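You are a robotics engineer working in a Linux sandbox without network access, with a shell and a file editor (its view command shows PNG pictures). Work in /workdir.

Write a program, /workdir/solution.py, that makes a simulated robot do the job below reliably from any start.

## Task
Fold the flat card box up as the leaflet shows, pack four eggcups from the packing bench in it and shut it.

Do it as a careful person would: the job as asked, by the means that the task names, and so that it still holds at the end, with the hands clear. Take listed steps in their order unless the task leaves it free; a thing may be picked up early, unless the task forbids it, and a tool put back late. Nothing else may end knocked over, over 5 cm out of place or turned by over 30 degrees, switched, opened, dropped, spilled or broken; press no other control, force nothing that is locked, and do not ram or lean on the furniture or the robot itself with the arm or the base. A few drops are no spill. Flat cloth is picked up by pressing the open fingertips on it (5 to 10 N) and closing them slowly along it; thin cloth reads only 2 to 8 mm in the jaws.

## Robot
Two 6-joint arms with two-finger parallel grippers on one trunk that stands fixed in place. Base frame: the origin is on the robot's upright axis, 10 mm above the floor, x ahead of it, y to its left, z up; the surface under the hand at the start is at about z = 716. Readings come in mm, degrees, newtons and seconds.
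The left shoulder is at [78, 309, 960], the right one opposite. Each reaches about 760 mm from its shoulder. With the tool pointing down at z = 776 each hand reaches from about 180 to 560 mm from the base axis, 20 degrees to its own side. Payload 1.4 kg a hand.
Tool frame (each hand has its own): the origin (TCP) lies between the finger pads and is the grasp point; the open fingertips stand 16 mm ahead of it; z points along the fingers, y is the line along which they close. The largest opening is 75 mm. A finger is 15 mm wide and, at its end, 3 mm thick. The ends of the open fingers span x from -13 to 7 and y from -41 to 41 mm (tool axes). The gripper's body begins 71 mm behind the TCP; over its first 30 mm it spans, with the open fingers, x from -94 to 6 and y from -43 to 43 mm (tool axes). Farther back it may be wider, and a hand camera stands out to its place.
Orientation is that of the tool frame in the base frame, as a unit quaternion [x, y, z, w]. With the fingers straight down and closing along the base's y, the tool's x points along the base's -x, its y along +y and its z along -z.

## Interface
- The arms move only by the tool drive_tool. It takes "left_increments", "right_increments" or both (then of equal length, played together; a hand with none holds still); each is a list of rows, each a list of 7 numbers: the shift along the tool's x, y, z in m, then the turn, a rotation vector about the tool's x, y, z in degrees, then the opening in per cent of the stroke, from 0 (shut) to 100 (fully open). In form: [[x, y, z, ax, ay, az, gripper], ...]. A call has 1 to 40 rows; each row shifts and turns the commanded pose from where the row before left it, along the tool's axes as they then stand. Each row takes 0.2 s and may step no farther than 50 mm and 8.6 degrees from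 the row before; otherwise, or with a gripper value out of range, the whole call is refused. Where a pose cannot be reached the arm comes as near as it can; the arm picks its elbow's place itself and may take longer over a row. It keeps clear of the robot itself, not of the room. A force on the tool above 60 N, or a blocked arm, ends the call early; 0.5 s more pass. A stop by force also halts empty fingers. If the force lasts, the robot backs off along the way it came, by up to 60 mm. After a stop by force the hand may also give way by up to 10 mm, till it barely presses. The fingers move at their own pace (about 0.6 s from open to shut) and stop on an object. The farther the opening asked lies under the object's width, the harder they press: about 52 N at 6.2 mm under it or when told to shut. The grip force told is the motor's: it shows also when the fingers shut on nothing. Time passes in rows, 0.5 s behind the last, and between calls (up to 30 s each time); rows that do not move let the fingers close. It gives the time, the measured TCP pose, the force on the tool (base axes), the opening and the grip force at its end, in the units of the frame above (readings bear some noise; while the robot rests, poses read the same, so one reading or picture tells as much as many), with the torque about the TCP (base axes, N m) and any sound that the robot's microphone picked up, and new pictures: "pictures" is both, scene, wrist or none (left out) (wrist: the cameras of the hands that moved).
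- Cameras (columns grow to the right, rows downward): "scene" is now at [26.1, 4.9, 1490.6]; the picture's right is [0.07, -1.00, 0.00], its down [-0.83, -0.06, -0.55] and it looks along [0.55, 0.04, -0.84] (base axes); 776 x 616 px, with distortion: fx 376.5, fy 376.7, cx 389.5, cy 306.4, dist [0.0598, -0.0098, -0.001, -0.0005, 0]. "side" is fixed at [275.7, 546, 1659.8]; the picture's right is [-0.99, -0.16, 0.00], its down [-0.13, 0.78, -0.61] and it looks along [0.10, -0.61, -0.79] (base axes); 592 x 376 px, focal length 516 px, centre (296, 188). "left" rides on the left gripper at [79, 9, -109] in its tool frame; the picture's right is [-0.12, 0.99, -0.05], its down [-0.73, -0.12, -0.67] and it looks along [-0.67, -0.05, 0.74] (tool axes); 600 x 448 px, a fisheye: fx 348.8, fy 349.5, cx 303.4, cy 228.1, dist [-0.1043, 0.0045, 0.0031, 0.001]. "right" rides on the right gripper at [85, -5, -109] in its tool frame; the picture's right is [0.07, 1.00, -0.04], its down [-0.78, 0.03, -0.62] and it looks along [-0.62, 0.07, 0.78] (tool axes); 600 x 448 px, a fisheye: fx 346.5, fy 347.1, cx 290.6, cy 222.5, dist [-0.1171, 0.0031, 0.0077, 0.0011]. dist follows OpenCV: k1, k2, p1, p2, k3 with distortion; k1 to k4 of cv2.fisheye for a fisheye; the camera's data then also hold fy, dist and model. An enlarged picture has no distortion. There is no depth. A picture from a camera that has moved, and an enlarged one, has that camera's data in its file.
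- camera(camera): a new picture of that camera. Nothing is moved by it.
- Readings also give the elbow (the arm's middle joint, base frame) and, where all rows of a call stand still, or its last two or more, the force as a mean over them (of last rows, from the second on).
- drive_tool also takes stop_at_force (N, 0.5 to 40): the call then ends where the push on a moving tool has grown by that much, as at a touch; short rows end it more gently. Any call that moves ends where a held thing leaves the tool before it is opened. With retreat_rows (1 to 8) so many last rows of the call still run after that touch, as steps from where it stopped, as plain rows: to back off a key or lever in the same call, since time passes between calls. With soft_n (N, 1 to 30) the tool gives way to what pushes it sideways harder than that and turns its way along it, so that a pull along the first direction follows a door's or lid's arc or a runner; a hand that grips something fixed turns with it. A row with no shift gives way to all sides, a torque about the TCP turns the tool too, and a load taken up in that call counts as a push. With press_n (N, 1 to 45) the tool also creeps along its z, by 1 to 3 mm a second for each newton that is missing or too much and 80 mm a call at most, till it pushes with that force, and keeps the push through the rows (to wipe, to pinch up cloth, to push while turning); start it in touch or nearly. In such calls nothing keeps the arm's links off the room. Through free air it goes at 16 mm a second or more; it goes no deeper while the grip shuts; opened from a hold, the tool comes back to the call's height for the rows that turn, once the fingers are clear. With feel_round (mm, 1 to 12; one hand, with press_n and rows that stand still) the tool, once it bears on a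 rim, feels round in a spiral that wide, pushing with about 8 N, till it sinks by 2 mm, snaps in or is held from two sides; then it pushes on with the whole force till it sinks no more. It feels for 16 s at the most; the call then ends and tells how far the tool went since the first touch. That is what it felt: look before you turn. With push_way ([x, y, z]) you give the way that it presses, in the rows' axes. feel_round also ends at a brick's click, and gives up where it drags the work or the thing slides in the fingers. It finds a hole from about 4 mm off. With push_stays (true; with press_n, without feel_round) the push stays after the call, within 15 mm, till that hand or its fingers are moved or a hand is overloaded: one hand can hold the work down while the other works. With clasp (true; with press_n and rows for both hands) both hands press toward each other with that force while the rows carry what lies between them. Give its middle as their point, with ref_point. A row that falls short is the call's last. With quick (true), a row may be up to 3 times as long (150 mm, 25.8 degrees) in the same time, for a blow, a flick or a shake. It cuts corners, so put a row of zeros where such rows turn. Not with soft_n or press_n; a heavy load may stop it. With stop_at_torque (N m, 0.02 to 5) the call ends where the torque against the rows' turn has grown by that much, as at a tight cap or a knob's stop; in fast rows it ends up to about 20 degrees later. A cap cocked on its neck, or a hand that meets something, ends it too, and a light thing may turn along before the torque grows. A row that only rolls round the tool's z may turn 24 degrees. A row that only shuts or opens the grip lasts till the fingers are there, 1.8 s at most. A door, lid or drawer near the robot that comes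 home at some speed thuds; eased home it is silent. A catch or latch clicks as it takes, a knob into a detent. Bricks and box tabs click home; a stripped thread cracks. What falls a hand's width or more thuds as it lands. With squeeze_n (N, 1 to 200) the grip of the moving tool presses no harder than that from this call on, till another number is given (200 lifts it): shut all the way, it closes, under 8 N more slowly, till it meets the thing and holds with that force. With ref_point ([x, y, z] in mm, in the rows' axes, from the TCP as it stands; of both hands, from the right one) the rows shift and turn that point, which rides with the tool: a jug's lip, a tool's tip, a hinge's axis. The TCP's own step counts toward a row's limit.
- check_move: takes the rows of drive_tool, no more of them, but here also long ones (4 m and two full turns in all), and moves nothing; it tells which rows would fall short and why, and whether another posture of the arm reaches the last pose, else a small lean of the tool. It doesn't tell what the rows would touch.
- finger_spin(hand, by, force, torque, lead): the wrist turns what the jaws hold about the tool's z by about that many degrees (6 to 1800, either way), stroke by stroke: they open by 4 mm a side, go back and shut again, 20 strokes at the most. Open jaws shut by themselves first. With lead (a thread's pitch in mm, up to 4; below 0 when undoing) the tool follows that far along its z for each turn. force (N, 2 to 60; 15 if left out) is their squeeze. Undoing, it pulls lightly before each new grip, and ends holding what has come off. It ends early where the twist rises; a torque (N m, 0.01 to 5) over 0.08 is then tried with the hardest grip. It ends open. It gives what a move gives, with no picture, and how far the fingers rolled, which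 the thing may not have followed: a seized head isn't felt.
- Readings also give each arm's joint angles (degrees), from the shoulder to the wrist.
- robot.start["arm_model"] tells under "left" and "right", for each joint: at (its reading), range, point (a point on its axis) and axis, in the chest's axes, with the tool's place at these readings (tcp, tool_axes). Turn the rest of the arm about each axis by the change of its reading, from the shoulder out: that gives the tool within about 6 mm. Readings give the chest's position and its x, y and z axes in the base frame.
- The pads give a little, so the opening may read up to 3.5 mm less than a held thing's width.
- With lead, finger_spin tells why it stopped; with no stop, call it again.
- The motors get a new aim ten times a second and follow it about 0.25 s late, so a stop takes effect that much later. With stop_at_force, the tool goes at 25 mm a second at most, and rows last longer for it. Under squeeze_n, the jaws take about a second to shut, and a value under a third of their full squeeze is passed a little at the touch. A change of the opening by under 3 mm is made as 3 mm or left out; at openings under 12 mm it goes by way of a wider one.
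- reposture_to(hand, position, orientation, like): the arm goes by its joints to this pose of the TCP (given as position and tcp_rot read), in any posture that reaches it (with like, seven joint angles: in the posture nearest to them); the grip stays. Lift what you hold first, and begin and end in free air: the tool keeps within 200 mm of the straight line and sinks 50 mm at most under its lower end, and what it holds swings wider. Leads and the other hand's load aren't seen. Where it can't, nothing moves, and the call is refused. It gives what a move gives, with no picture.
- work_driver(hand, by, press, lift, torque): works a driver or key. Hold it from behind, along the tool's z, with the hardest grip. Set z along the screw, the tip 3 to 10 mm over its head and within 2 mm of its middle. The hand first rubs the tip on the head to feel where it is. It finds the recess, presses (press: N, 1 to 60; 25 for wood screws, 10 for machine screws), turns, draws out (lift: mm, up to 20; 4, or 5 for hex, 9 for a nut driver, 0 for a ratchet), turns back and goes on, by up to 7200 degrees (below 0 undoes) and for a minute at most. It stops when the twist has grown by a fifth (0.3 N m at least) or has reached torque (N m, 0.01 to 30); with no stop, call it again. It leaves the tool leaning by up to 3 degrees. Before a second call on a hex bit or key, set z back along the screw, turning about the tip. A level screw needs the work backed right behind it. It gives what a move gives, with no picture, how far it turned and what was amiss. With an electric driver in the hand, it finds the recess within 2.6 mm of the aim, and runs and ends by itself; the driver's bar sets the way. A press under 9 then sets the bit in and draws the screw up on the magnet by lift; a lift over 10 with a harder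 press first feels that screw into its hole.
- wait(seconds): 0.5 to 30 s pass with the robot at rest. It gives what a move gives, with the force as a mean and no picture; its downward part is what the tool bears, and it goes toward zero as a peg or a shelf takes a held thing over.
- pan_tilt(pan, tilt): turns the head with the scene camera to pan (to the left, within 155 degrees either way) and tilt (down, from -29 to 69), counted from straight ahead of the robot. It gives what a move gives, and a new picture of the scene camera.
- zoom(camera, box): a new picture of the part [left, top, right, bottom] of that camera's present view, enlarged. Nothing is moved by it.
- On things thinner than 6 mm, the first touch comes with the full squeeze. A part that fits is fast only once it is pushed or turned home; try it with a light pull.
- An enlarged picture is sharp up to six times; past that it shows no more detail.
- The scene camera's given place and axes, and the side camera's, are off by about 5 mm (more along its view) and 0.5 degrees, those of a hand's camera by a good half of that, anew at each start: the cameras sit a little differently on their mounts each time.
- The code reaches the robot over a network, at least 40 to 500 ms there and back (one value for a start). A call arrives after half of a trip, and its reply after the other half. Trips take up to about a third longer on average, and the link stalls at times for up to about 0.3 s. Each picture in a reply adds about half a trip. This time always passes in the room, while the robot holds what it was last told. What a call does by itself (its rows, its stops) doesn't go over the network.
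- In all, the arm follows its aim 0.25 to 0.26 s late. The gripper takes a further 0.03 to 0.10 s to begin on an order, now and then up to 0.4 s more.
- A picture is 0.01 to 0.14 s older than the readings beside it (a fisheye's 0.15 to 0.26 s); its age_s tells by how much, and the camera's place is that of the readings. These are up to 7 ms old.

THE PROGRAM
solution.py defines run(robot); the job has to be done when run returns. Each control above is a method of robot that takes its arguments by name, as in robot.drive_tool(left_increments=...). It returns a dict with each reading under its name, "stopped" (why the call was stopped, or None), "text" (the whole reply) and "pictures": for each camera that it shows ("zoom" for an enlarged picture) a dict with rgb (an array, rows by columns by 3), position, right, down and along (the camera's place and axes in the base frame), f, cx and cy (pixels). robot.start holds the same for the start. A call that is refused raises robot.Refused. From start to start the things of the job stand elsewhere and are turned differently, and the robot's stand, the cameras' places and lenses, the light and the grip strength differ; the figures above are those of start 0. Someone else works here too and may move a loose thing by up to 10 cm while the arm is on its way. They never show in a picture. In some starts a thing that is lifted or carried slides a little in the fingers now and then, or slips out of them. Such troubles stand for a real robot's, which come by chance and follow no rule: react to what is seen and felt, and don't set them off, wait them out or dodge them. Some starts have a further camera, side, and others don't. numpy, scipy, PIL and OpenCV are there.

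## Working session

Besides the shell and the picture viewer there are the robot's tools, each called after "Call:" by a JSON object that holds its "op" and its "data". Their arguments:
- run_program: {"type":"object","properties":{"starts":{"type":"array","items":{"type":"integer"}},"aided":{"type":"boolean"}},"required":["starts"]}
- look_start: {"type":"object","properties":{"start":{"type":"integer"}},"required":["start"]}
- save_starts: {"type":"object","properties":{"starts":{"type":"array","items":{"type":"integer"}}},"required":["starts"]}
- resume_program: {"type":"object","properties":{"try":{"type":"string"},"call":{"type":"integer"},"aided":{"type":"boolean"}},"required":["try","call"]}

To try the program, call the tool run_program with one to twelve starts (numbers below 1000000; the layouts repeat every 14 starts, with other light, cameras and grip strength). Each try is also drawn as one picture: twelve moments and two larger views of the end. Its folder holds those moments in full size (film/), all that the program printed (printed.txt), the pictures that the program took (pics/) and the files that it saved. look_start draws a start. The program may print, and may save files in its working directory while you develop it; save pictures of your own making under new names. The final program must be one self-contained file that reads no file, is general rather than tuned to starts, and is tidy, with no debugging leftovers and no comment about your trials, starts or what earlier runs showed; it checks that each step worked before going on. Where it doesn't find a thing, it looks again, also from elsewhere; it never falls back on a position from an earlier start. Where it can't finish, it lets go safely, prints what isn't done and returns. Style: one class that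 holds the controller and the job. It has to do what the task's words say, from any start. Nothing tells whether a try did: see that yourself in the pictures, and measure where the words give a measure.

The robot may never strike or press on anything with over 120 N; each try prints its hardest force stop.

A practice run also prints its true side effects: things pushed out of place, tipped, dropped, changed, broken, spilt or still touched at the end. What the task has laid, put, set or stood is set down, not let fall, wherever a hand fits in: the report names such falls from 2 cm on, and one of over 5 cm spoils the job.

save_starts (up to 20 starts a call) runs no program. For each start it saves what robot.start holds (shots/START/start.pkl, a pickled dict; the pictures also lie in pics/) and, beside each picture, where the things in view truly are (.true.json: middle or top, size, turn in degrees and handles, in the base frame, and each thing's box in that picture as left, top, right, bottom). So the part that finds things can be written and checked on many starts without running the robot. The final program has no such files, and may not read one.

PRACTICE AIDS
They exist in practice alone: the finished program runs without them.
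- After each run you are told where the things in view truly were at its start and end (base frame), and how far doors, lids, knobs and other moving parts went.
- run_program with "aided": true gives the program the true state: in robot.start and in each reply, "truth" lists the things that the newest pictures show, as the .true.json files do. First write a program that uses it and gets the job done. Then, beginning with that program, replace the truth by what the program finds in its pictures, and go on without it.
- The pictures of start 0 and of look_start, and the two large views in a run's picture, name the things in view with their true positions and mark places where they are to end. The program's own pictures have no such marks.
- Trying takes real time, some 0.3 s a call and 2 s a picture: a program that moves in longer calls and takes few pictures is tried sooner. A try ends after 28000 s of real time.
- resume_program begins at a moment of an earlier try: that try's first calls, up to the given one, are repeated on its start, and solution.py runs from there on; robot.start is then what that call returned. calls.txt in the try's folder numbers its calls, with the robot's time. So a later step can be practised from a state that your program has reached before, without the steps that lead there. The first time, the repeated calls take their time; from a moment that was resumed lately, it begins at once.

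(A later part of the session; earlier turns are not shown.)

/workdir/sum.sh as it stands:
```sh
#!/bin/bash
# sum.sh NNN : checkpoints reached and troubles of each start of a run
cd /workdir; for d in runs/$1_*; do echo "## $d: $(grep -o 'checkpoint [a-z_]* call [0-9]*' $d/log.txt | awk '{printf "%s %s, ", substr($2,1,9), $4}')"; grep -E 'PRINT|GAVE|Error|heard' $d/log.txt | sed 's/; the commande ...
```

```bash
cd /workdir && sed -n 1,270p src/e_act.py
```

```text
    # ------------------------------------------------------------------ ways of the hands

    def way(self, point, axes, grip=None, force=(0, 0, 0), at=(0, 0, 0)):
        """A way that is given in the box frame; the force acts at an offset from the fingertips' middle."""
        box = turn(self.state[BOX[3]] * EZ)
        return Way(self.spot(*point), box @ axes, grip, np.r_[box @ force, box @ np.cross(at, force)])

    def local(self, point):
        return turn(-self.state[BOX[3]] * EZ) @ (point - self.state[BOX[:3]])

    def obstacles(self):
        """Small balls that cover the rims of the eggcups and the edges of the box."""
        balls = [(*cup + 18 * heading(angle) + 27 * EZ, 8) for cup in self.cups for angle in range(0, 360, 45)]
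        for corners in self.corners():
            for a, b in zip(corners, np.roll(corners, 1, 0)):
                balls += [(*p, THICK / 2) for p in np.linspace(a, b, 2 + int(np.linalg.norm(b - a) / 12))]
        return np.array(balls)

    def margin(self, hand, ways, obstacles, other=None, least=-np.inf):
        """The least room that an arm has at these ways, in its joints and from all that is about it."""
        if other is None:
            other = self.balls(OTHER[hand], self.goal[OTHER[hand]], self.grip[OTHER[hand]])
        q, room = None, np.inf
        for way in ways:
            q, miss = self.solve(hand, way.point, way.axes, q, self.true_pose)
            if miss > 0.2:
                return -10 - 15 * miss
            grip = self.grip[hand] if way.grip is None else way.grip
            balls, true = (self.balls(hand, q, grip, pose) for pose in (None, self.true_pose(hand, q)))
            aimed = self.trunk_gap(self.balls(hand, q + self.give(hand, q, way.force), 50)) if way.force[2] < -20 else 99
            body = np.delete(true, [0, 1, 2, 9, 10, 11], 0)
            rooms = np.array([1.2 * np.abs(self.model[hand]["range"] - q[:, None]).min() - 6, 0.6 * (q[2] - 24),
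                              (body[:, 2] - body[:, 3]).min() - self.state[BOX[2]] + 4, self.gap(body, obstacles) + 6,
                              min(self.trunk_gap(balls), aimed - 20) / 2 - 3, self.gap(balls, other) / 2 - 3])
            self.rooms = np.minimum(rooms, self.rooms if room < np.inf else rooms)  # DEV
            room = min(room, -4 * np.log(np.exp(-rooms / 4).sum()))
            if room <= least:
                break
        return room

    def choose(self, hand, options, ways, ample=15, other=None):
        """The first option whose ways leave the arm ample room, or else the one that leaves it the most."""
        obstacles, best, most = self.obstacles(), None, -np.inf
        for option in options:
            room = self.margin(hand, ways(option), obstacles, other, most)
            if room > most:
                best, most = option, room
            if room > ample:
                break
        return best

    def here(self, hand):
        return Way(*self.tip(hand, self.goal[hand]), self.grip[hand], self.force[hand])

    def above(self, way, height=SAFE):
        level = max(way.point[2], self.state[BOX[2]] + height + self.hang(way.axes))
        return way._replace(point=np.r_[way.point[:2], level], force=FREE)

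    def rise(self, hand, height=SAFE):
        way = self.here(hand)
        if way.force.any() or way.point[2] < self.above(way, height).point[2] - 3:
            self.move({hand: [way._replace(force=way.force / 2), way._replace(force=FREE), self.above(way, height)]})

    def visit(self, hand, way, height=SAFE):
        """Takes a hand up, over and down to a way."""
        self.rise(hand, height)
        self.swing(hand, self.above(way, height))
        self.move({hand: [way]})
        self.check_arrival(hand)

    def check_arrival(self, hand):
        if np.linalg.norm(self.tip(hand)[0] - self.here(hand).point) > 22:
            raise RuntimeError(f"the {hand} hand is held up")

    def retire(self, hand):
        """Takes a hand out of the other's way and out of the head's view."""
        side = 1 if hand == "left" else -1
        way = Way(np.array([200, side * 560, self.state[BOX[2]] + 230]), down(side * 60))
        if np.linalg.norm(self.here(hand).point - way.point) > 50:
            self.rise(hand)
            self.swing(hand, way)

    def hold(self, hand, x, y, ways=()):
        """Pins the card to the bench with shut fingers, at or ahead of a spot, clear of the other hand's ways."""
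        def fingers(option, z=THICK + 3, press=0.0):
            shift, lean, toward = option
            return self.way((x, y + shift, z), down(toward - 75 * side, lean, toward), 0, (0, 0, -press))

        side, x = -1 if hand == "left" else 1, max(x, 25 - self.inset(0, y))
        ahead = bearing(self.spot(x, y) - self.model[hand]["point"][0]) - self.state[BOX[3]]
        other = [self.balls(OTHER[hand], self.solve(OTHER[hand], *way[:2])[0], way.grip) for way in ways]
        options = product((0, 25, 50, 75, 110) if ways else (0,), (35, 43, 50, 56), (70 * side, 90 * side, ahead))
        option = self.choose(hand, sorted(options, key=lambda o: o[0] + (o[1] - 35) ** 2 / 6),
                             lambda o: [fingers(o, press=28)], 2, np.vstack(other) if ways else None)
        for again in range(2):
            self.visit(hand, fingers(option, 15))
            self.move({hand: [fingers(option, press=press) for press in (0, 5, 14, 28)]}, 6)
            if y < -100:
                self.forget([FOLD["back"], FOLD["lid"]], 2, 0)
            if self.measure([self.overview()], {}) or again:
                return
            self.survey()

    # ------------------------------------------------------------------ creases

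    def finger(self, point, axes, grip, side, force=(0, 0, 0)):
        """The way that puts the lowest corner of the pad on a side at a point of the box frame."""
        at = axes[:, 1] * np.sign(axes[:, 1] @ side) * grip / 2 - axes[:, 0] * np.clip(60 * axes[2, 0], -7, 6)
        return self.way(point - at, axes, grip, force, at)

    def stance(self, name, roll):
        """Tool axes with the right hand's pads along a crease, and the place on it to work at; the left hand holds."""
        def placed(option):
            flip, tilt, along = option
            axes = turn(roll * heading(out + 90)) @ down(ahead - flip, tilt, ahead)
            return axes, np.r_[crease, 0] + along * heading(ahead)

        def ways(option):
            axes, foot = placed(option)
            return [self.finger(foot + u * heading(out) + z * EZ, axes, 60, heading(out))
                    for u, z in ((width + 8, 0), (width + 8, SAFE), (20, SAFE), (20, 20), (-15, 38), (-0.7 * width, 15))]

        self.survey()
        crease, (out, width) = PANELS[name][1], FLAPS[name]
        ahead = (out + 90) % 180
        option = self.choose("right", [(flip, tilt, along) for tilt in (30, 20, 40, 10) for flip in (0, 180)
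                                       for along in (-15, -35, 10)], ways, 8)
        self.hold("left", -25 * heading(out)[0], 5 if "side" in name else -185, ways(option))
        return placed(option)

    def prise(self, hand, name, crease, again):
        """Pinches a panel's edge against a finger that stands behind its crease, and rolls it up."""
        def jaws(option, angle, spare=None, press=0.0, share=1.0, lift=0.0):
            flip, tilt, along = option
            span = (back + width * heading(angle)[0]) * heading(out) + (width * heading(angle)[1] - THICK) * EZ
            grip = min(STROKE, np.linalg.norm(span) + (spare or 0))
            axes = turn(np.degrees(np.arcsin(unit(span)[2])) * heading(out - 90)) @ down(out + 90 * flip, tilt, out + 90 * flip)
            foot = np.r_[crease, THICK + lift + 7 * np.sin(np.radians(tilt))] + along * heading(out + 90) - back * heading(out)
            return self.way(foot + grip / 2 * unit(span), axes, 0 if spare is None else grip,
                            -press * (EZ + 0.04 * (spare is None) * heading(out)), -share * span / 2)

        (out, width), flat = FLAPS[name], self.state[FOLD[name]] < RAISED
        width *= heading(self.state[FOLD[name]])[0]
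        back = 14 if flat else 67 - width
        option = self.choose(hand, [(f, t, a) for t in (0, 5, 10) for f in (1, -1) for a in np.roll((0, -25, 25), again)],
                             lambda o: [jaws(o, 0, 8, PRESS, 0.5, 15), jaws(o, 42, 8)], -1)
        most = next((angle for angle in range(50 if flat else 70, 30, -4)
                     if self.solve(hand, *jaws(option, angle + 4, 0)[:2])[1] < 2.5), 30)
        self.visit(hand, jaws(option, 10, 12, lift=40))
        for top, force in ((28, 21 + 3 * again), (most, 16)) if flat else ((most, 8),):
            self.move({hand: [jaws(option, 0, 12, lift=22 if flat else 42)]})
            if not self.measure([self.shoot(hand)], {}):
                raise RuntimeError("the box is not where it was")
            self.move({hand: [jaws(option, -1, 12, press, 0) for press in (0, 3, 5)]
                       + [jaws(option, -1, 12, k * PRESS, 0.5 * k) for k in (0.4, 0.7, 1)]}, 5)
            self.move({hand: [jaws(option, -1, None, PRESS, 0.5)] * 6}, 5, squeeze_n=force)
            self.pad("pinched", hand, crease, out)
            self.move({hand: [jaws(option, angle, None, np.clip(51 - 0.6 * angle, 24, PRESS))
                              for angle in (*np.linspace(0, top, 20), *[top] * (8 if flat else 40))]})
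            self.pad("a %d" % top, hand, crease, out)
            self.move({hand: [jaws(option, k * top, 2, 24) for k in (0.95, 0.85, 0.7, 0.55)]
                       + [jaws(option, top / 3, 12, press) for press in (24, 12, 0, 0)]
                       + [jaws(option, top / 3, 12, lift=6)]}, squeeze_n=200)
            self.state[FOLD[name]] += 8

    def lift(self, hand, name):
        """Lifts a flat panel that stands out over the bench's edge from below."""
        def pad(angle, share=0.0, push=0.0, off=0.0):
            c, s = heading(angle)[:2]
            along, across = c * heading(out) + s * EZ, c * EZ - s * heading(out)
            return self.finger(foot + width * along + off * heading(out) + 15 * axes[:, 2], axes, STROKE,
                               heading(out), share * MOMENT / width * across - push * along)

        crease, (out, width) = PANELS[name][1], FLAPS[name]
        axes, foot = self.stance(name, 22)
        self.visit(hand, pad(0, off=15))
        self.move({hand: [pad(0, 0, push) for push in (0, 3)]
                   + [pad(angle, min(1, angle / 15), np.interp(angle, (20, 50), (6.5, 0))) for angle in range(0, 56, 5)]}, 8)
        self.pad("lifted", hand, crease, out)
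        self.move({hand: [pad(angle, angle / 25 - 1) for angle in range(50, 24, -5)] + [pad(25, off=20)]}, 8)

    def bend(self, hand, name, top, press=0.0, dwell=0):
        """Pushes a raised panel over to the angle top and lets it come back slowly."""
        crease, (out, width), start = PANELS[name][1], FLAPS[name], self.state[FOLD[name]]
        axes, foot = self.stance(name, 0)
        reach = width - 12

        def pad(angle, torque=0.0, off=0.0, press=0.0):
            c, s = heading(angle)[:2]
            if angle <= 90:
                u, z = width * c + THICK / 2, max(4, width * s - 12 - 5 * c)
                force = np.array([-1 - 0.2 * c, 0]) / (width * max(s, 0.55))
            else:
                u, z, force = reach * c + THICK / 2 * s, reach * s + THICK / 2 * (1 - c), np.array([-s, c]) / reach
            push = (torque * force[0] - 0.6 * s * press) * heading(out) + (torque * force[1] - press) * EZ
            return self.finger(foot + (u + off) * heading(out) + z * EZ, axes, 50, heading(out),
                               push + 0.3 * abs(push[0]) * EY)           # toward the holding hand, not to turn the box

        self.visit(hand, pad(start, off=9))
        torque = MOMENT
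        self.move({hand: [pad(start, k * torque) for k in (0, 0.3, 0.6, 0.8)]
                   + [pad(a, torque) for a in np.linspace(start, 105, 20)]}, 8)
        for _ in range(3):
            self.pad("torque %.0f" % torque, hand, crease, out)
            behind = (self.local(self.tip(hand)[0]) - self.local(pad(105).point)) @ heading(out)
            if behind < 4:
                break
            torque += 0.12 * min(behind, 10) * reach
            self.move({hand: [pad(105, torque)] * 2})
        self.move({hand: [pad(a, torque) for a in np.arange(110, top, 6)]
                   + [pad(top, torque, press=k * press) for k in (0, 0.5, 1)]}, 8)
        if dwell:
            self.call("wait", seconds=dwell)
        self.pad("bent", hand, crease, out)
        self.move({hand: [pad(top * (KEEP + k * (1 - KEEP)), torque * max(k, 0)) for k in np.arange(1, -0.25, -0.1)]}, 8)
        self.pad("off", hand, crease, out)
        self.rise(hand)

    def tuck(self, hand, across, along, top=157):
        """One finger takes an ear round its crease, low down at first; then the other backs the side from outside."""
        ear = ("far" if across > 0 else "near") + (" front ear" if along > 0 else " back ear")
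        start, out, ahead = np.clip(self.state[FOLD[ear]], -48, -40), across * EX, along * EY
        crease = 80 * out + 83 * ahead

        def jaws(tilt, angle, push=0.0, off=0.0):
            c, s = heading(angle)[:2]
            low = np.interp(angle, (-30, 5, 40, 70), (0, 1, 1, 0))
            inner = 4 - 40 * s + 5 * c + off
            grip = max(0, np.interp(angle, (110, top), (22, 1)) - inner) * np.interp(angle, (45, 70), (0, 1))
            axes = down((28 * low * across - 90) * along, tilt, -90 * along)
            point = crease + inner * out + (40 * c + 5 * s + 15 - 7 * low) * ahead + (20 - 11 * low) * EZ
            return self.finger(point, axes, grip, -out, -push * (c * out + s * ahead) * np.interp(angle, (130, top), (1, 0)))

        tilt = self.choose(hand, (40, 33, 47),
                           lambda t: [self.above(jaws(t, start, off=20)), jaws(t, 5), jaws(t, 40), jaws(t, top)], 6)
        self.visit(hand, jaws(tilt, start, off=20))
        self.move({hand: [jaws(tilt, a, 0.7) for a in np.linspace(start, 30, 8)]}, 10)
        self.pad('30', hand, crease[:2], 90 - 90 * across, -1)
        self.check_arrival(hand)
        self.move({hand: [jaws(tilt, a, 1) for a in np.linspace(38, top, 16)]}, 10)
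        self.call("wait", seconds=4)
        self.pad("top", hand, crease[:2], 90 - 90 * across, -1)
        self.move({hand: [jaws(tilt, a, (a - 80) / (top - 80)) for a in np.linspace(top, 75, 9)]}, 10)
        self.pad("off", hand, crease[:2], 90 - 90 * across, -1)
        self.rise(hand)

    def card(self, name, point, **folds):
        """Where a point of the flat blank would be in the box frame with these folds, and its panel's axes."""
        state = self.state.copy()
        state[BOX], state[[FOLD[crease] for crease in folds]] = 0, list(folds.values())
        axes, shift = self.frames(state)[name]
        return axes @ point + shift, axes

    def hem(self, front, roll):
        """The outside of the front wall and the inner wall: the ridge between them, and the axes of each."""
        rim = np.interp(roll, (20, 50, 140, 180), (2, 12, 18, 85))
        ridge, inner = self.card("inner", (0, 144.5, 0), front=front, rim=rim, inner=roll - rim)
        return ridge, turn(front * EX), inner

    def raise_front(self, hand):
        """Shut fingers wedge under the inner wall's edge and push the front wall upright."""
        def wedge(tilt, front, share=1.0, off=0.0):
            ridge, _, inner = self.hem(front, 8 + 32 * share)
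            return self.finger(ridge + 34 * inner[:, 1] + off * EY, turn(-35 * EX) @ down(0, tilt, 0), 0, -EY,
                               share * MOMENT / 90 * unit([0, -1, 0.9 - front / 70]))

        tilt = self.choose(hand, (10, 20, 30), lambda t: [wedge(t, 0), wedge(t, 85)], 6)
        self.visit(hand, wedge(tilt, 0, 0, 25))
        self.move({hand: [wedge(tilt, front, min(1, front / 10)) for front in range(0, 86, 5)]}, 8)
        self.call("wait", seconds=6)
```

```bash
cd /workdir && sed -n 270,530p src/e_act.py
```

```text
        self.call("wait", seconds=6)
        self.pad("up", hand, (0, 86.5), 90, -1)
        self.move({hand: [wedge(tilt, 35 + 50 * k, k) for k in np.linspace(1, 0, 8)]}, 10)
        self.pad("off", hand, (0, 86.5), 90, -1)

    def crease_hem(self, hand):
        """The jaws take the inner wall by its faces, raise the front wall by it if need be, and break its crease."""
        def jaws(tilt, front, roll, grip, torques=(0, 0), depth=22):
            ridge, _, inner = self.hem(front, roll)
            force = np.cross(EX, ridge - 86.5 * EY) * MOMENT * (torques[0] - torques[1]) / 58 ** 2
            way = self.way(ridge + inner @ [0, depth, THICK / 2], turn((front + roll - 90) * EX) @ down(0, tilt, 0),
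                           grip, force, -depth * inner[:, 1])
            return way._replace(force=way.force + np.r_[0, 0, 0, MOMENT * torques[1] * heading(self.state[BOX[3]])])

        front, roll = self.state[FOLD["front"]], self.state[FOLD["rim"]] + self.state[FOLD["inner"]]
        grip = 70 if front > 20 else 40
        tilt = self.choose(hand, (10, 20, 30), lambda t: [jaws(t, front, roll, grip), jaws(t, 26, 96, 0)], 6)
        self.visit(hand, jaws(tilt, front, roll, grip, depth=65), 130)
        self.move({hand: [jaws(tilt, front, roll, grip)] + [jaws(tilt, front, roll, 0)] * 4}, 10)
        self.pad("pinch", hand, (0, 86.5), 90, -1)
        if front < 35:
            self.move({hand: [jaws(tilt, front + 10, roll, 0, (0.8, 0)), jaws(tilt, 84, 26, 0, (0.8, -0.6))]}, 6)
            self.call("wait", seconds=6)
            self.pad("up", hand, (0, 86.5), 90, -1)
            self.move({hand: [jaws(tilt, 50, 50, 0)]}, 6)
        self.move({hand: [jaws(tilt, 38, 55, 0, (0, 0.7)), jaws(tilt, 26, 96, 0, (-0.2, 0.6))]}, 6)
        self.call("wait", seconds=5)
        self.pad("broken", hand, (0, 86.5), 90, -1)
        self.move({hand: [jaws(tilt, 45, 55, 0), jaws(tilt, 64, 44, 0, (0.3, -0.1))]}, 6)
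        self.pad("up", hand, (0, 86.5), 90, -1)
        self.move({hand: [jaws(tilt, 45, 55, 0)] + [jaws(tilt, 45, 55, 60)] * 3 + [jaws(tilt, 45, 55, 60, depth=70)]}, 8)
        self.pad("off", hand, (0, 86.5), 90, -1)

    def roll_hem(self):
        """One finger backs the front wall, the other rolls the inner wall over the ears; then the jaws pinch both."""
        stages = np.array([(44, 74, 60, 12), (62, 85, 54, 0), (72, 95, 38, 0), (72, 112, 24, 0), (76, 140, 8, 0)])

        def jaws(stage, off=0.0):
            front, roll, lean, gap = (np.interp(stage, range(len(stages)), v) for v in stages.T)
            ridge, wall, inner = self.hem(front, roll)
            point, across = ridge + 33 * inner[:, 1], turn(-lean * EX) @ EY
            force = np.interp(roll, (60, 115), (0, 0.7)) * MOMENT / 33 * inner[:, 2]
            force += max(0, MOMENT * (front - 45) / 43 - np.cross(point - 86.5 * EY, force)[0]) / 46 * wall[:, 2]
            grip = ((wall @ [0, 53, -THICK / 2] + (0, 86.5, THICK / 2) - point)
                    @ (across if front + lean < 90 else wall[:, 2] / (wall[:, 2] @ across)))
            return self.finger(point + (13, off, 0), turn(-lean * EX) @ down(0, 10, 0), grip + gap, -EY, force * (off == 0))

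        def pinch(z, grip, press):
            return self.way((20, min(83.5, 91 - grip / 2), z), down(0, 10, 0), grip, (0, 0, -press))

        def height():
            return self.local(self.tip("left")[0])[2]

        self.visit("left", jaws(0, 45), 130)
        self.move({"left": [jaws(0, 1)]}, 8)
        self.pad("s 0", "left", (0, 86.5), 90, -1)
        self.move({"left": [jaws(k) for k in np.arange(1, 33) / 8]}, 8)
        self.pad("s 4", "left", (0, 86.5), 90, -1)
        self.move({"left": [pinch(*step) for step in ((38, 30, 5), (32, 30, 7), (28, 27, 9), (27, 23, 8), (27, 19, 6))]}, 4)
        for press in (11, 15, 20, 25):
            self.move({"left": [pinch(min(27, height()), 0, 5)] * 9}, squeeze_n=35)
            self.pad("shut", "left", (0, 86.5), 90, -1)
            width = self.reply["left_opening"]
            if width < 4:
                break
            if width < 11.5 and height() < 36:
                return
            self.move({"left": [pinch(27, width + 10, k * press) for k in (0.5, 0.7, 0.9, 1, 1)]}, 4)
        raise RuntimeError("the inner wall does not go down")

    def latch_hem(self):
        """The right hand stops the inner wall's foot and pushes it; the left one presses it down by its rim."""
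        def stop(y, z, push=0.0, press=0.0):
            return self.way((-35, wall + y, z), down(-15, 55, 75), 0, (0, push, -press))

        def rim(z, push=0.0, press=0.0):
            return self.way((-20, wall - 3, z), down(62, 20, -28), 0, (0, -0.7 * push, -press))

        self.rise("right", 20)
        wall = self.local(self.tip("left")[0])[1]
        self.move({"right": [stop(-30, 22), stop(-8, 18), stop(-7, 17, 3)]}, 12)
        self.move({"right": [stop(-7, 6, push, press) for push, press in ((3, 2), (2.5, 5), (2, 9.5), (1.5, 9.5))]}, 6)
        self.pad("stop", "right", (0, 86.5), 90, 1)
        self.pad("left", "left", (0, 86.5), 90, -1)
        wall, jaws = self.local(self.tip("left")[0])[1], Way(*self.tip("left"), 26)
        self.move({"left": [jaws] * 4 + [self.above(jaws, 65)]}, squeeze_n=200)
        self.move({"left": [rim(75)]})
        self.move({"left": [rim(58), rim(57, press=4), rim(56, press=8)]}, 4)
        self.pad("10", "left", (0, 86.5), 90, -1)
        for push in (7, 0, 0, 0, 8, 0, 0, 0):
            if push:
                steps = list(zip(push * np.array([0.5, 0.8, 1, 1, 1, 1, 1, 1, 0.8, 0.5]), (10, 11, 11, 11, 12, 15, 20, 26, 30, 32)))
                self.move({"left": [rim(55, *step) for step in steps], "right": [stop(-5, 10, push) for push, _ in steps]})
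            else:
                self.call("wait", seconds=3)                             # tight tabs creep home
            self.pad("push %d" % push, "right", (0, 86.5), 90, 1)
            self.pad("40", "left", (0, 86.5), 90, -1)
            if self.clicks:
                break
        self.move({"left": [rim(55, press=32)], "right": [stop(-8, 9), stop(-25, 15)]})
        self.rise("left")
        self.pad("off", "left", (0, 86.5), 90, -1)

    def swing_back(self, end):
        """The jaws take the lid by its flap, pull the back wall up by it and let it down to the angle end."""
        flap = self.state[FOLD["flap"]]

        def jaws(tilt, back, grip, pull=0.0, depth=25):
            point, _ = self.card("flap", (0, depth - 339, -grip / 2), back=back, lid=0)
            return self.finger(np.maximum(point, (0, -400, 3)), turn(min(50, 90 - flap - back) * EX) @ down(0, tilt, 0),
                               grip, -EY, pull * turn(-back * EX) @ (0, -1, 0.15))

        start, top = self.state[FOLD["back"]] + 0.8 * self.state[FOLD["lid"]], min(90, 130 - flap)
        level = max(start, 40 - flap)
        tilt = self.choose("right", (10, 20, 30), lambda t: [jaws(t, start, 50, depth=-30), jaws(t, top, 0)], 3)
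        self.visit("right", jaws(tilt, start, 50, depth=-30))
        self.move({"right": [jaws(tilt, start, 50, depth=28), jaws(tilt, level, 26)] + [jaws(tilt, level, 0)] * 5}, 8)
        self.pad("held", "right", (0, -86.5), -90, 1)
        self.move({"right": [jaws(tilt, back, 0, 3) for back in np.linspace(level, top, 16)]}, 12)
        self.pad("up", "right", (0, -86.5), -90, 1)
        if self.reply["right_opening"] < 1:
            raise RuntimeError("the flap is not in the jaws")
        self.call("wait", seconds=8 if end else 1)
        self.move({"right": [jaws(tilt, back, 0, 2) for back in np.linspace(top, end, 12)]}, 15)
        self.pad("rest", "right", (0, -86.5), -90, 1)
        self.move({"right": [jaws(tilt, end + 4, grip) for grip in (0, 0, 30, 50, 50)] + [jaws(tilt, end + 4, 50, depth=-30)]}, 10)

    def straddle(self, first, second, force, tilt=5):
        """The way that puts the fingertips at two points of the box's middle plane."""
        _, y, z = span = np.subtract(second, first)
        axes = turn(bearing((y, z)) * EX) @ down(0, tilt, 0)
        return self.way(first + span / 2 + 0.1 * tilt * EZ, axes, np.linalg.norm(span), force)

    def bring_lid(self):
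        """The right hand brings the lid over while the left one backs the front wall."""
        def under(point, lean=55, grip=0.0, force=(0, 0, 0)):
            return self.finger(np.array(point), turn(lean * EX) @ down(0, 5, 0), grip, EY, force)

        def behind(angle, push=0.0, press=0.0):
            back = min(90, angle / 1.15)
            point, _ = self.card("lid", (0, -197, 0), back=back, lid=angle - back)
            lean = np.interp(angle, (70, 110, 126, 149), (55, 64, 63, 46))  # the lower finger backs the wall
            return under(point, lean, min(1.2 * (point[2] - 12), STROKE), (0, push, -press))

        def ahead(y, push=0.0):
            return self.way((0, y, 42), turn(-50 * EX) @ down(0, 5, 0), 0, (0, -push, 0))

        angles = np.linspace(30, 149, 25)
        pushes = np.interp(angles, (30, 100, 120, 140, 149), (0, 1.3, 3.2, 3, 1))
        self.visit("left", ahead(105))
        self.visit("right", under((0, -350, 40)))
        self.move({"right": [under((0, -330, 9))]})
        self.move({"left": [ahead(91)],
                   "right": [under((0, y, z)) for y, z in ((-284, 9), (-262, 60), (-226, 122))] + [behind(30)]}, 10)
        self.pad("R", "right", (0, -86.5), -90, 1)
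        self.move({"left": [ahead(91, push) for push in pushes],
                   "right": [behind(angle, push, max(0, angle - 90) / 40) for angle, push in zip(angles, pushes)]}, 6)
        self.pad("R", "right", (0, -86.5), -90, 1)
        self.pad("L", "left", (0, 86.5), 90, 1)
        self.move({"left": [ahead(135)]}, 12)

    def tuck_flap(self):
        """One left finger takes the lid down, the other bends the flap into the box; the right hand backs the wall."""
        def jaws(rise, flap, push=0.0, press=1.0, lever=29):
            folds = dict(back=90, lid=90 - rise, flap=flap)
            return self.straddle(self.card("lid", (0, -264, 0), **folds)[0],
                                 self.card("flap", (0, -299 - lever, 0), **folds)[0], turn(rise * EX) @ (0, -push, -press), 15)

        def both(steps, pace):
            wall = [self.straddle((0, -89, 44), (0, -42, 84), (0, 1 + step[2], -1)) for step in steps]
            self.move({"left": [jaws(*step) for step in steps], "right": wall}, pace)
            self.pad("R", "right", (0, -86.5), -90, 1)
            self.pad("L", "left", (0, 86.5), 90, 1)

        self.move({"left": [self.way((0, y, 162), down(0, 5, 0), 60) for y in (150, 55)] + [jaws(34, 35), jaws(28, 25)]}, 12)
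        both([(24, 20, 0), (21, 20, 0), (21, 35, 0)], 4)
        push = 3.5
        both([(21, flap, np.interp(flap, (50, 75), (0, push))) for flap in range(45, 116, 5)], 4)
        for _ in range(4):
            left, right = (self.local(self.tip(hand)[0])[1] - self.local(self.here(hand).point)[1] for hand in HANDS)
            if left - right < 3:
                break
            push += 0.1 * min(left - right, 10)
            both([(21, 115, push)] * 2, 4)
        both([(rise, 115, push) for rise in (18, 15, 13, 11)], 3)
        both([(11, 100, push / 2, 2, 21), (10, 70, 1, 3, 20), (9, 20, 0, 3, 22)], 3)
        both([(4, -10, 0, 4), (0, -20, 0, 7), (-1, -20, 0, 10), (-1, -20, -1, 10)], 3)

    # ------------------------------------------------------------------ carrying

    def drag(self, place):
        """Takes a raised side by its faces and slides the box to a place (x, y, turn)."""
        def jaws(option, share, wide, z=22.0):
            across, flip, tilt = option
            self.state[BOX] = start + share * (end - start)
            lean = 0.4 * share * (93 - sides[across])                    # a side that leans springs the box back
            x, y, grip = (83, -3, 24) if self.clicks else (81 + 8 * wide + lean, -25, STROKE)
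            way = self.way((across * x, y, z), down(90 * flip, tilt, 90 * flip), wide * grip)
            self.state[BOX] = start
            return way

        start, end = self.state[BOX], np.insert(np.array(place, float), 2, self.state[BOX[2]])
        sides = {-1: self.state[FOLD["near side"]], 1: self.state[FOLD["far side"]]}
        option = self.choose("right", [(a, f, t) for t in (10, 20, 30, 0, 40) for f in (1, -1) for a in sides
                                       if sides[a] >= min(40, max(sides.values()))],
                             lambda o: [jaws(o, share, 1, z) for share in (0, 1) for z in (22, SAFE)], 5)
        self.visit("right", jaws(option, 0, 1))
        self.move({"right": [jaws(option, 0, wide) for wide in (0.8, 0.6, 0.4, 0.2, 0, 0, 0, 0)]}, squeeze_n=35)
        self.move({"right": [jaws(option, share, 0, 30) for share in np.linspace(0, 1, 8)]}, 12)
        last, pull = jaws(option, 1, 0, 30), np.zeros(6)
        for _ in range(2):
            point, axes = self.tip("right")
            pull += np.r_[0.1 * np.clip(last.point - point, -15, 15)[:2], 0, 0, 0, 120 * turn_vector(last.axes @ axes.T)[2]]
            self.move({"right": [last._replace(force=pull.copy())]})
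        self.move({"right": [jaws(option, 1, wide, 26) for wide in (0, 0, 0.2, 0.5, 0.75, 1)]}, squeeze_n=200)
        self.state[BOX] = end
        self.rise("right")

    def cup_way(self, foot, yaw, lean, grip):
        """The jaws about an eggcup that stands at foot."""
        yaw += self.state[BOX[3]]
        return Way(foot + 15 * EZ + (0.5 + 12 * np.tan(np.radians(lean))) * heading(yaw), down(yaw, lean, yaw), grip)

    def cup_grips(self, cup, place):
        """The yaw and lean with which the left hand takes an eggcup, and those with which it sets it down."""
        def ways(foot, option, grip):
            return [self.cup_way(foot, *option, grip), self.above(self.cup_way(foot, *option, grip))]

        def best(foot, lean, grip):
            ahead = bearing(foot - self.model["left"]["point"][0]) * (not self.packed(foot))
            return self.choose("left", [(yaw, lean) for yaw in sorted(range(-120, 61, 15), key=lambda y: abs(y - ahead))],
                               lambda option: ways(foot, option, grip), 6)

        return self.choose("left", ((best(cup, lean, STROKE), best(place, lean, 60)) for lean in (10, 20, 30, 0, 38, 46, 55)),
                           lambda pair: ways(cup, pair[0], STROKE) + ways(place, pair[1], 60), 4)

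    def carry(self, cup, place):
        """Takes the eggcup that stands at cup and sets it down at place; tells whether it got there."""
        pick, put = self.cup_grips(cup, place)
        self.visit("left", self.above(self.cup_way(cup, *pick, STROKE)))
        seen = [foot for foot in self.find_cups(self.shoot("left"), cup, 70) if np.linalg.norm(foot - cup) < 25]
        if not seen:
            return False
        self.move({"left": [self.cup_way(seen[0] + lift * EZ, *pick, STROKE) for lift in (35, 0)]}, 10)
        self.move({"left": [self.cup_way(seen[0], *pick, 0)] * 5}, squeeze_n=20)
        self.laden = True
        for way in (self.above(self.cup_way(seen[0], *pick, 0)), self.above(self.cup_way(place, *put, 0)),
                    self.cup_way(place + 10 * EZ, *put, 0), self.cup_way(place - 2 * EZ, *put, 0)):
            if self.reply["left_opening"] > 30:
                self.move({"left": [way]}, 15 if way.point[2] > place[2] + 20 else 4)
                if "carry" in self.tags: self.shoot("left"); self.tell("carry", "left", "back")  # DEV
        width, self.laden = self.reply["left_opening"], False
        self.move({"left": [self.here("left")._replace(grip=min(STROKE, width + 10))] * 2}, squeeze_n=200)
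        self.rise("left")
        return width > 30

    def packed(self, cup):
        return np.abs(self.local(cup)[:2]).max() < 75
```

Call:
{"op": "run_program", "data": {"starts": [164,157], "aided": true}}

```text
start 164: the program ran to its end; ended at 1526 s after 651 calls; force stops 0; side effects: none; picture: runs/091_start164/film.png
truly, at the start (base frame, mm): flat card box middle [518.0, -193.0, 729.0], turned 147.0 degrees; eggcup middle [341.0, 7.0, 745.0], turned -51.0 degrees; flat card box inside top [517.0, -194.0, 730.0], turned 147.0 degrees; eggcup middle [386.0, 183.0, 745.0], turned 73.0 degrees; eggcup middle [398.0, 111.0, 745.0], turned -124.0 degrees; eggcup middle [501.0, 56.0, 745.0], turned 161.0 degrees; flat card box right back ear middle [368.0, -230.0, 729.0], turned to 0.0 degrees (shut 90.0, open 0.0); flat card box right side middle [428.0, -135.0, 729.0], turned to -0.0 degrees (shut 90.0, open 0.0); flat card box back wall middle [458.0, -288.0, 729.0], turned to -0.0 degrees (shut 90.0, open 0.0); flat card box right lid wing middle [317.0, -329.0, 729.0], turned to 0.0 degrees (shut 90.0, open 0.0); flat card box right front ear middle [488.0, -40.0, 729.0], turned to -0.0 degrees (shut 90.0, open 0.0); flat card box lid middle [400.0, -378.0, 729.0], turned to 0.0 degrees (shut 90.0, open 0.0); flat card box front wall middle [578.0, -98.0, 729.0], turned to -0.0 degrees (shut 90.0, open 0.0); flat card box left back ear middle [548.0, -345.0, 729.0], turned to 0.0 degrees (shut 90.0, open 0.0); flat card box wall top middle [594.0, -74.0, 729.0], turned to -0.0 degrees (shut 90.0, open 0.0); flat card box left side middle [609.0, -250.0, 729.0], turned to -0.0 degrees (shut 90.0, open 0.0)
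truly, at the end (base frame, mm): flat card box middle [384.0, 18.0, 729.0], turned 179.0 degrees; eggcup middle [419.0, -19.0, 748.0], turned -76.0 degrees; flat card box inside top [384.0, 16.0, 730.0], turned 179.0 degrees; eggcup middle [358.0, 59.0, 748.0], turned -79.0 degrees; eggcup middle [433.0, 49.0, 748.0], turned 88.0 degrees; eggcup middle [356.0, -16.0, 748.0], turned -6.0 degrees; folded green t-shirt middle [274.0, 749.0, 757.0]; paperweight middle [323.0, 753.0, 774.0], turned 21.0 degrees; folded green t-shirt middle [282.0, 746.0, 737.0]
truly, parts that move: flat card box right back ear turns from 90 (shut) to 0 (open) degrees: 0 at the start, -70.6 to 143.9 on the way, 89.5 at the end; flat card box right side turns from 90 (shut) to 0 (open) degrees: -0 at the start, -0 to 158.4 on the way, 89.7 at the end; flat card box back wall turns from 90 (shut) to 0 (open) degrees: -0 at the start, -0.7 to 90.5 on the way, 87.7 at the end; flat card box right lid wing turns from 90 (shut) to 0 (open) degrees: 0 at the start, 0 to 172 on the way, 93.4 at the end; flat card box right front ear turns from 90 (shut) to 0 (open) degrees: -0 at the start, -70.6 to 140.2 on the way, 89.6 at the end; flat card box lid turns from 90 (shut) to 0 (open) degrees: 0 at the start, -2.4 to 94.7 on the way, 94.6 at the end; flat card box front wall turns from 90 (shut) to 0 (open) degrees: -0 at the start, -0.1 to 90.6 on the way, 89.5 at the end; flat card box left back ear turns from 90 (shut) to 0 (open) degrees: 0 at the start, -17.9 to 145.6 on the way, 89.6 at the end

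start 157: the program ran to its end; ended at 1491 s after 625 calls; force stops 0; side effects: none; picture: runs/091_start157/film.png
truly, at the start (base frame, mm): flat card box middle [494.0, -183.0, 720.0], turned -155.0 degrees; eggcup middle [444.0, 238.0, 736.0], turned 50.0 degrees; flat card box inside top [494.0, -184.0, 722.0], turned -155.0 degrees; eggcup middle [379.0, 94.0, 736.0], turned 10.0 degrees; eggcup middle [639.0, 196.0, 736.0], turned -111.0 degrees; eggcup middle [530.0, 103.0, 736.0], turned -171.0 degrees; flat card box right front ear middle [349.0, -126.0, 720.0], turned to -0.0 degrees (shut 90.0, open 0.0); flat card box right side middle [397.0, -228.0, 720.0], turned to -0.0 degrees (shut 90.0, open 0.0); flat card box front wall middle [446.0, -81.0, 720.0], turned to -0.0 degrees (shut 90.0, open 0.0); flat card box wall top middle [434.0, -55.0, 720.0], turned to -0.0 degrees (shut 90.0, open 0.0); flat card box inner wall middle [422.0, -29.0, 720.0], turned to -0.0 degrees (shut 90.0, open 0.0); flat card box right back ear middle [444.0, -329.0, 720.0], turned to 0.0 degrees (shut 90.0, open 0.0); flat card box back wall middle [541.0, -285.0, 720.0], turned to -0.0 degrees (shut 90.0, open 0.0); flat card box left front ear middle [543.0, -36.0, 720.0], turned to -0.0 degrees (shut 90.0, open 0.0); flat card box left side middle [591.0, -137.0, 720.0], turned to -0.0 degrees (shut 90.0, open 0.0); paperweight middle [292.0, 732.0, 764.0], turned -45.0 degrees
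truly, at the end (base frame, mm): flat card box middle [394.0, -8.0, 720.0], turned 179.0 degrees; eggcup middle [432.0, 23.0, 739.0], turned -160.0 degrees; flat card box inside top [394.0, -10.0, 722.0], turned 179.0 degrees; eggcup middle [357.0, -43.0, 739.0], turned 65.0 degrees; eggcup middle [432.0, -48.0, 739.0], turned 41.0 degrees; eggcup middle [361.0, 23.0, 739.0], turned -96.0 degrees; paperweight middle [292.0, 732.0, 764.0], turned -45.0 degrees; folded green t-shirt middle [268.0, 775.0, 748.0]; folded green t-shirt middle [269.0, 766.0, 728.0]
truly, parts that move: flat card box right front ear turns from 90 (shut) to 0 (open) degrees: -0 at the start, -57.9 to 146.7 on the way, 89.6 at the end; flat card box right side turns from 90 (shut) to 0 (open) degrees: -0 at the start, -0 to 154.8 on the way, 89.6 at the end; flat card box front wall turns from 90 (shut) to 0 (open) degrees: -0 at the start, -0.2 to 90.6 on the way, 89.5 at the end; flat card box wall top turns from 90 (shut) to 0 (open) degrees: -0 at the start, -0.3 to 85.3 on the way, 84.3 at the end; flat card box inner wall turns from 90 (shut) to 0 (open) degrees: -0 at the start, -0 to 126.8 on the way, 94.8 at the end; flat card box right back ear turns from 90 (shut) to 0 (open) degrees: 0 at the start, -57.9 to 148.4 on the way, 89.6 at the end; flat card box back wall turns from 90 (shut) to 0 (open) degrees: -0 at the start, -1.4 to 90.5 on the way, 88.6 at the end; flat card box left front ear turns from 90 (shut) to 0 (open) degrees: -0 at the start, -56.6 to 147.9 on the way, 89.6 at the end
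```

```bash
cd /workdir && ./sum.sh 091 8 && awk '/checkpoint lift_lid/{f=1} f' runs/091_start164/log.txt | cut -c1-220 | head -70
```

```text
## runs/091_start157: get_ready 83, fetch_bla 141, gauge_arm 193, break_cre 285, raise_sid 356, tuck_ears 412, fold_fron 450, fold_back 469, fold_lid 528, lift_lid 531, pack 605, shut 625, 
 1 >> 448 heard: click, click
## runs/091_start164: get_ready 95, fetch_bla 153, gauge_arm 205, break_cre 312, raise_sid 350, tuck_ears 424, fold_fron 463, fold_back 482, fold_lid 541, lift_lid 544, pack 631, shut 651, 
 1 >> 461 heard: click, click
== checkpoint lift_lid call 544 t 1310.8 T[393 14 729 -3 t0] front=89.5? rim=82.8? inner=96.4? back=10.0? flap=58.5 FS=88.9? FFE=89.6? FBE=83.4? FW=94.4? NS=88.9? NFE=89.6? NBE=82.8? NW=93.6
546 LOOK s244/369 [388.4  14.2  -3.2] err [-4.6  0.2 -0.2] 
   >> 552 stopped in row 5 (left hand): the held thing left the tool; the commanded pose is now the measured one
555 carry l [175.4 351.   72.2] F [0.3 0.1 0.4] T[393 14 729 -3 t0] back=10.0?
556 carry [585. 350.] [422.2 -24.8] False
559 LOOK s242/361 [388.4  14.1  -3.2] err [-4.6  0.1 -0.2] 
566 carry l [174.7 349.5  67.7] F [-0.2 -0.1  2.3] T[393 14 729 -3 t0] back=10.0?
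568 carry l [ 35.1 -33.6  73.2] F [-0.9  0.8  3.9] T[393 14 729 -3 t0] back=10.0
570 carry l [ 36.2 -36.3  27.8] F [-0.4  0.5  2. ] T[393 14 729 -3 t0] back=10.0
572 carry l [ 36.7 -36.   16.7] F [-0.3  0.3  1.4] T[393 14 729 -3 t0] back=10.0
574 carry [578. 353.] [422.3 -24.8] True
577 LOOK s239/350 [388.4  14.4  -3.2] err [-4.6  0.4 -0.2] 
584 carry l [195.7 201.   64.5] F [0.  0.1 1.3] T[393 14 729 -3 t0] back=10.0
586 carry l [36.3 34.  70.8] F [ 0.  -0.1  1.2] T[388 11 729 -1 t0] back=10.0
588 carry l [38.3 32.4 27.7] F [ 0.1 -0.   0.3] T[388 11 729 -1 t0] back=10.0
590 carry l [39.1 31.5 17. ] F [ 0.5 -0.2 -0.7] T[388 11 729 -1 t0] back=10.0
592 carry [592. 202.] [426.1  43.3] True
595 LOOK s237/349 [383.3  11.7  -0.6] err [-4.7  0.7  0.4] 
602 carry l [230.3 122.4  64.2] F [-1.2  0.5  2.7] T[388 11 729 -1 t0] back=10.0
604 carry l [-31.4 -35.3  71.3] F [-0.3  0.4  1.6] T[388 11 729 -1 t0] back=10.0
606 carry l [-30.1 -34.8  26.1] F [-0.5  0.3  1.6] T[388 11 729 -1 t0] back=10.0
608 carry l [-29.  -37.6  19.8] F [ 0.7 -0.3 -1. ] T[388 11 729 -1 t0] back=10.0
610 carry [613. 127.] [346.9 -24.9] True
613 LOOK s241/349 [383.4  11.8  -0.7] err [-4.6  0.8  0.3] 
620 carry l [291.2 251.   61.6] F [-0.   0.2  1.3] T[388 11 729 -1 t0] back=10.0?
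622 carry l [-29.2  34.6  71. ] F [-0.8  0.4  3. ] T[387 4 729 -2 t0] back=10.1
624 carry l [-29.   34.2  26.2] F [-0.8  0.5  2.2] T[387 5 729 -2 t0] back=10.1
626 carry l [-24.8  33.   20.5] F [ 0.4 -0.2 -1.2] T[387 5 729 -2 t0] back=10.1
628 carry [676. 254.] [347.7  43.3] True
631 LOOK s229/350 [381.5  11.6  -2.8] err [-4.5  0.6  0.2] 
== checkpoint pack call 631 t 1462.3 T[386 11 729 -3 t0] front=89.5? rim=82.7? inner=96.4? back=10.1? flap=58.4 FS=88.9? FFE=89.6? FBE=83.3? FW=94.4? NS=88.9? NFE=89.6? NBE=82.7? NW=93.6
   lid [ 8.5  0.3 60. ] 227 350 [ 8.5  0.3 59.9]
   lid (33, 4, 60) 227 350 [10.6 -2.1 60.7]
   lid (45, 22, 60) 0 401 [45. 22. 60.]
   lid (50, 45, 60) 0 396 [50. 45. 60.]
    . 638 R u 122.8 v -5 z 10.4 Fu 2.2 Fv -0.1 Fz 1.5 g 49.0 0 T[386 11 729 -3 t0] front=89.5 rim=82.7 inner=96.4
    . 639 R u -4.8 v -5 z 32.5 Fu 1.3 Fv 0.1 Fz -1.6 g 75.1 1 T[387 13 729 -2 t0] front=89.9 rim=82.7 inner=96.4
    . 639 L u 5.4 v 6 z 39.7 Fu -1.2 Fv -0.2 Fz 0.3 g 0.0 36 T[387 13 729 -2 t0] front=89.9 rim=82.7 inner=96.4
    . 642 R u -2.1 v -12 z 39.4 Fu 3.0 Fv -0.3 Fz 1.5 g 61.9 0 T[386 13 729 -3 t0] front=89.5 rim=82.7 inner=96.4
    . 642 L u 13.4 v 7 z 102.2 Fu -0.2 Fv 0.7 Fz 0.9 g 62.6 0 T[386 13 729 -3 t0] front=89.5 rim=82.7 inner=96.4
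    . 643 R u -5.0 v -11 z 41.6 Fu 0.3 Fv 0.0 Fz 2.5 g 61.9 1 T[386 13 729 -2 t0] front=89.5 rim=82.7 inner=96.4
    . 643 L u -16.8 v 7 z 75.1 Fu -3.6 Fv 0.5 Fz -1.3 g 36.0 1 T[386 13 729 -2 t0] front=89.5 rim=82.7 inner=96.4
    . 644 R u -4.9 v -11 z 41.5 Fu 0.3 Fv 0.0 Fz 2.5 g 62.2 1 T[386 13 729 -2 t0] front=89.5 rim=82.7 inner=96.4
    . 644 L u -15.4 v 6 z 53.6 Fu -5.2 Fv -0.4 Fz -2.0 g 35.7 1 T[386 13 729 -2 t0] front=89.5 rim=82.7 inner=96.4
    . 645 R u -4.9 v -9 z 42.4 Fu 3.3 Fv 0.1 Fz 2.1 g 61.9 0 T[384 18 729 -1 t0] front=89.5 rim=82.7 inner=96.4
    . 645 L u 14.4 v 16 z 66.2 Fu 0.9 Fv 0.2 Fz 1.0 g 56.4 0 T[384 18 729 -1 t0] front=89.5 rim=82.7 inner=96.4
    . 646 R u -2.3 v -9 z 41.0 Fu 3.9 Fv 0.1 Fz 2.8 g 61.9 0 T[384 18 729 -1 t0] front=89.5 rim=82.7 inner=96.4
    . 646 L u 18.8 v 15 z 57.0 Fu 1.2 Fv -0.5 Fz -8.4 g 63.6 0 T[384 18 729 -1 t0] front=89.5 rim=82.7 inner=96.4
   lid (88, 80, 80) 196 329 [95.7 88.5 80. ]
   lid (88, 94, 85) 168 295 [90.1 94.3 85. ]
== checkpoint shut call 651 t 1525.7 T[384 18 729 -1 t0] front=89.5? rim=82.7? inner=96.4? back=87.7? lid=94.6? flap=85.1? FS=89.7? FFE=89.6? FBE=89.6? FW=91.9? NS=89.7? NFE=89.6? NBE=89.5? NW=93.4?
```

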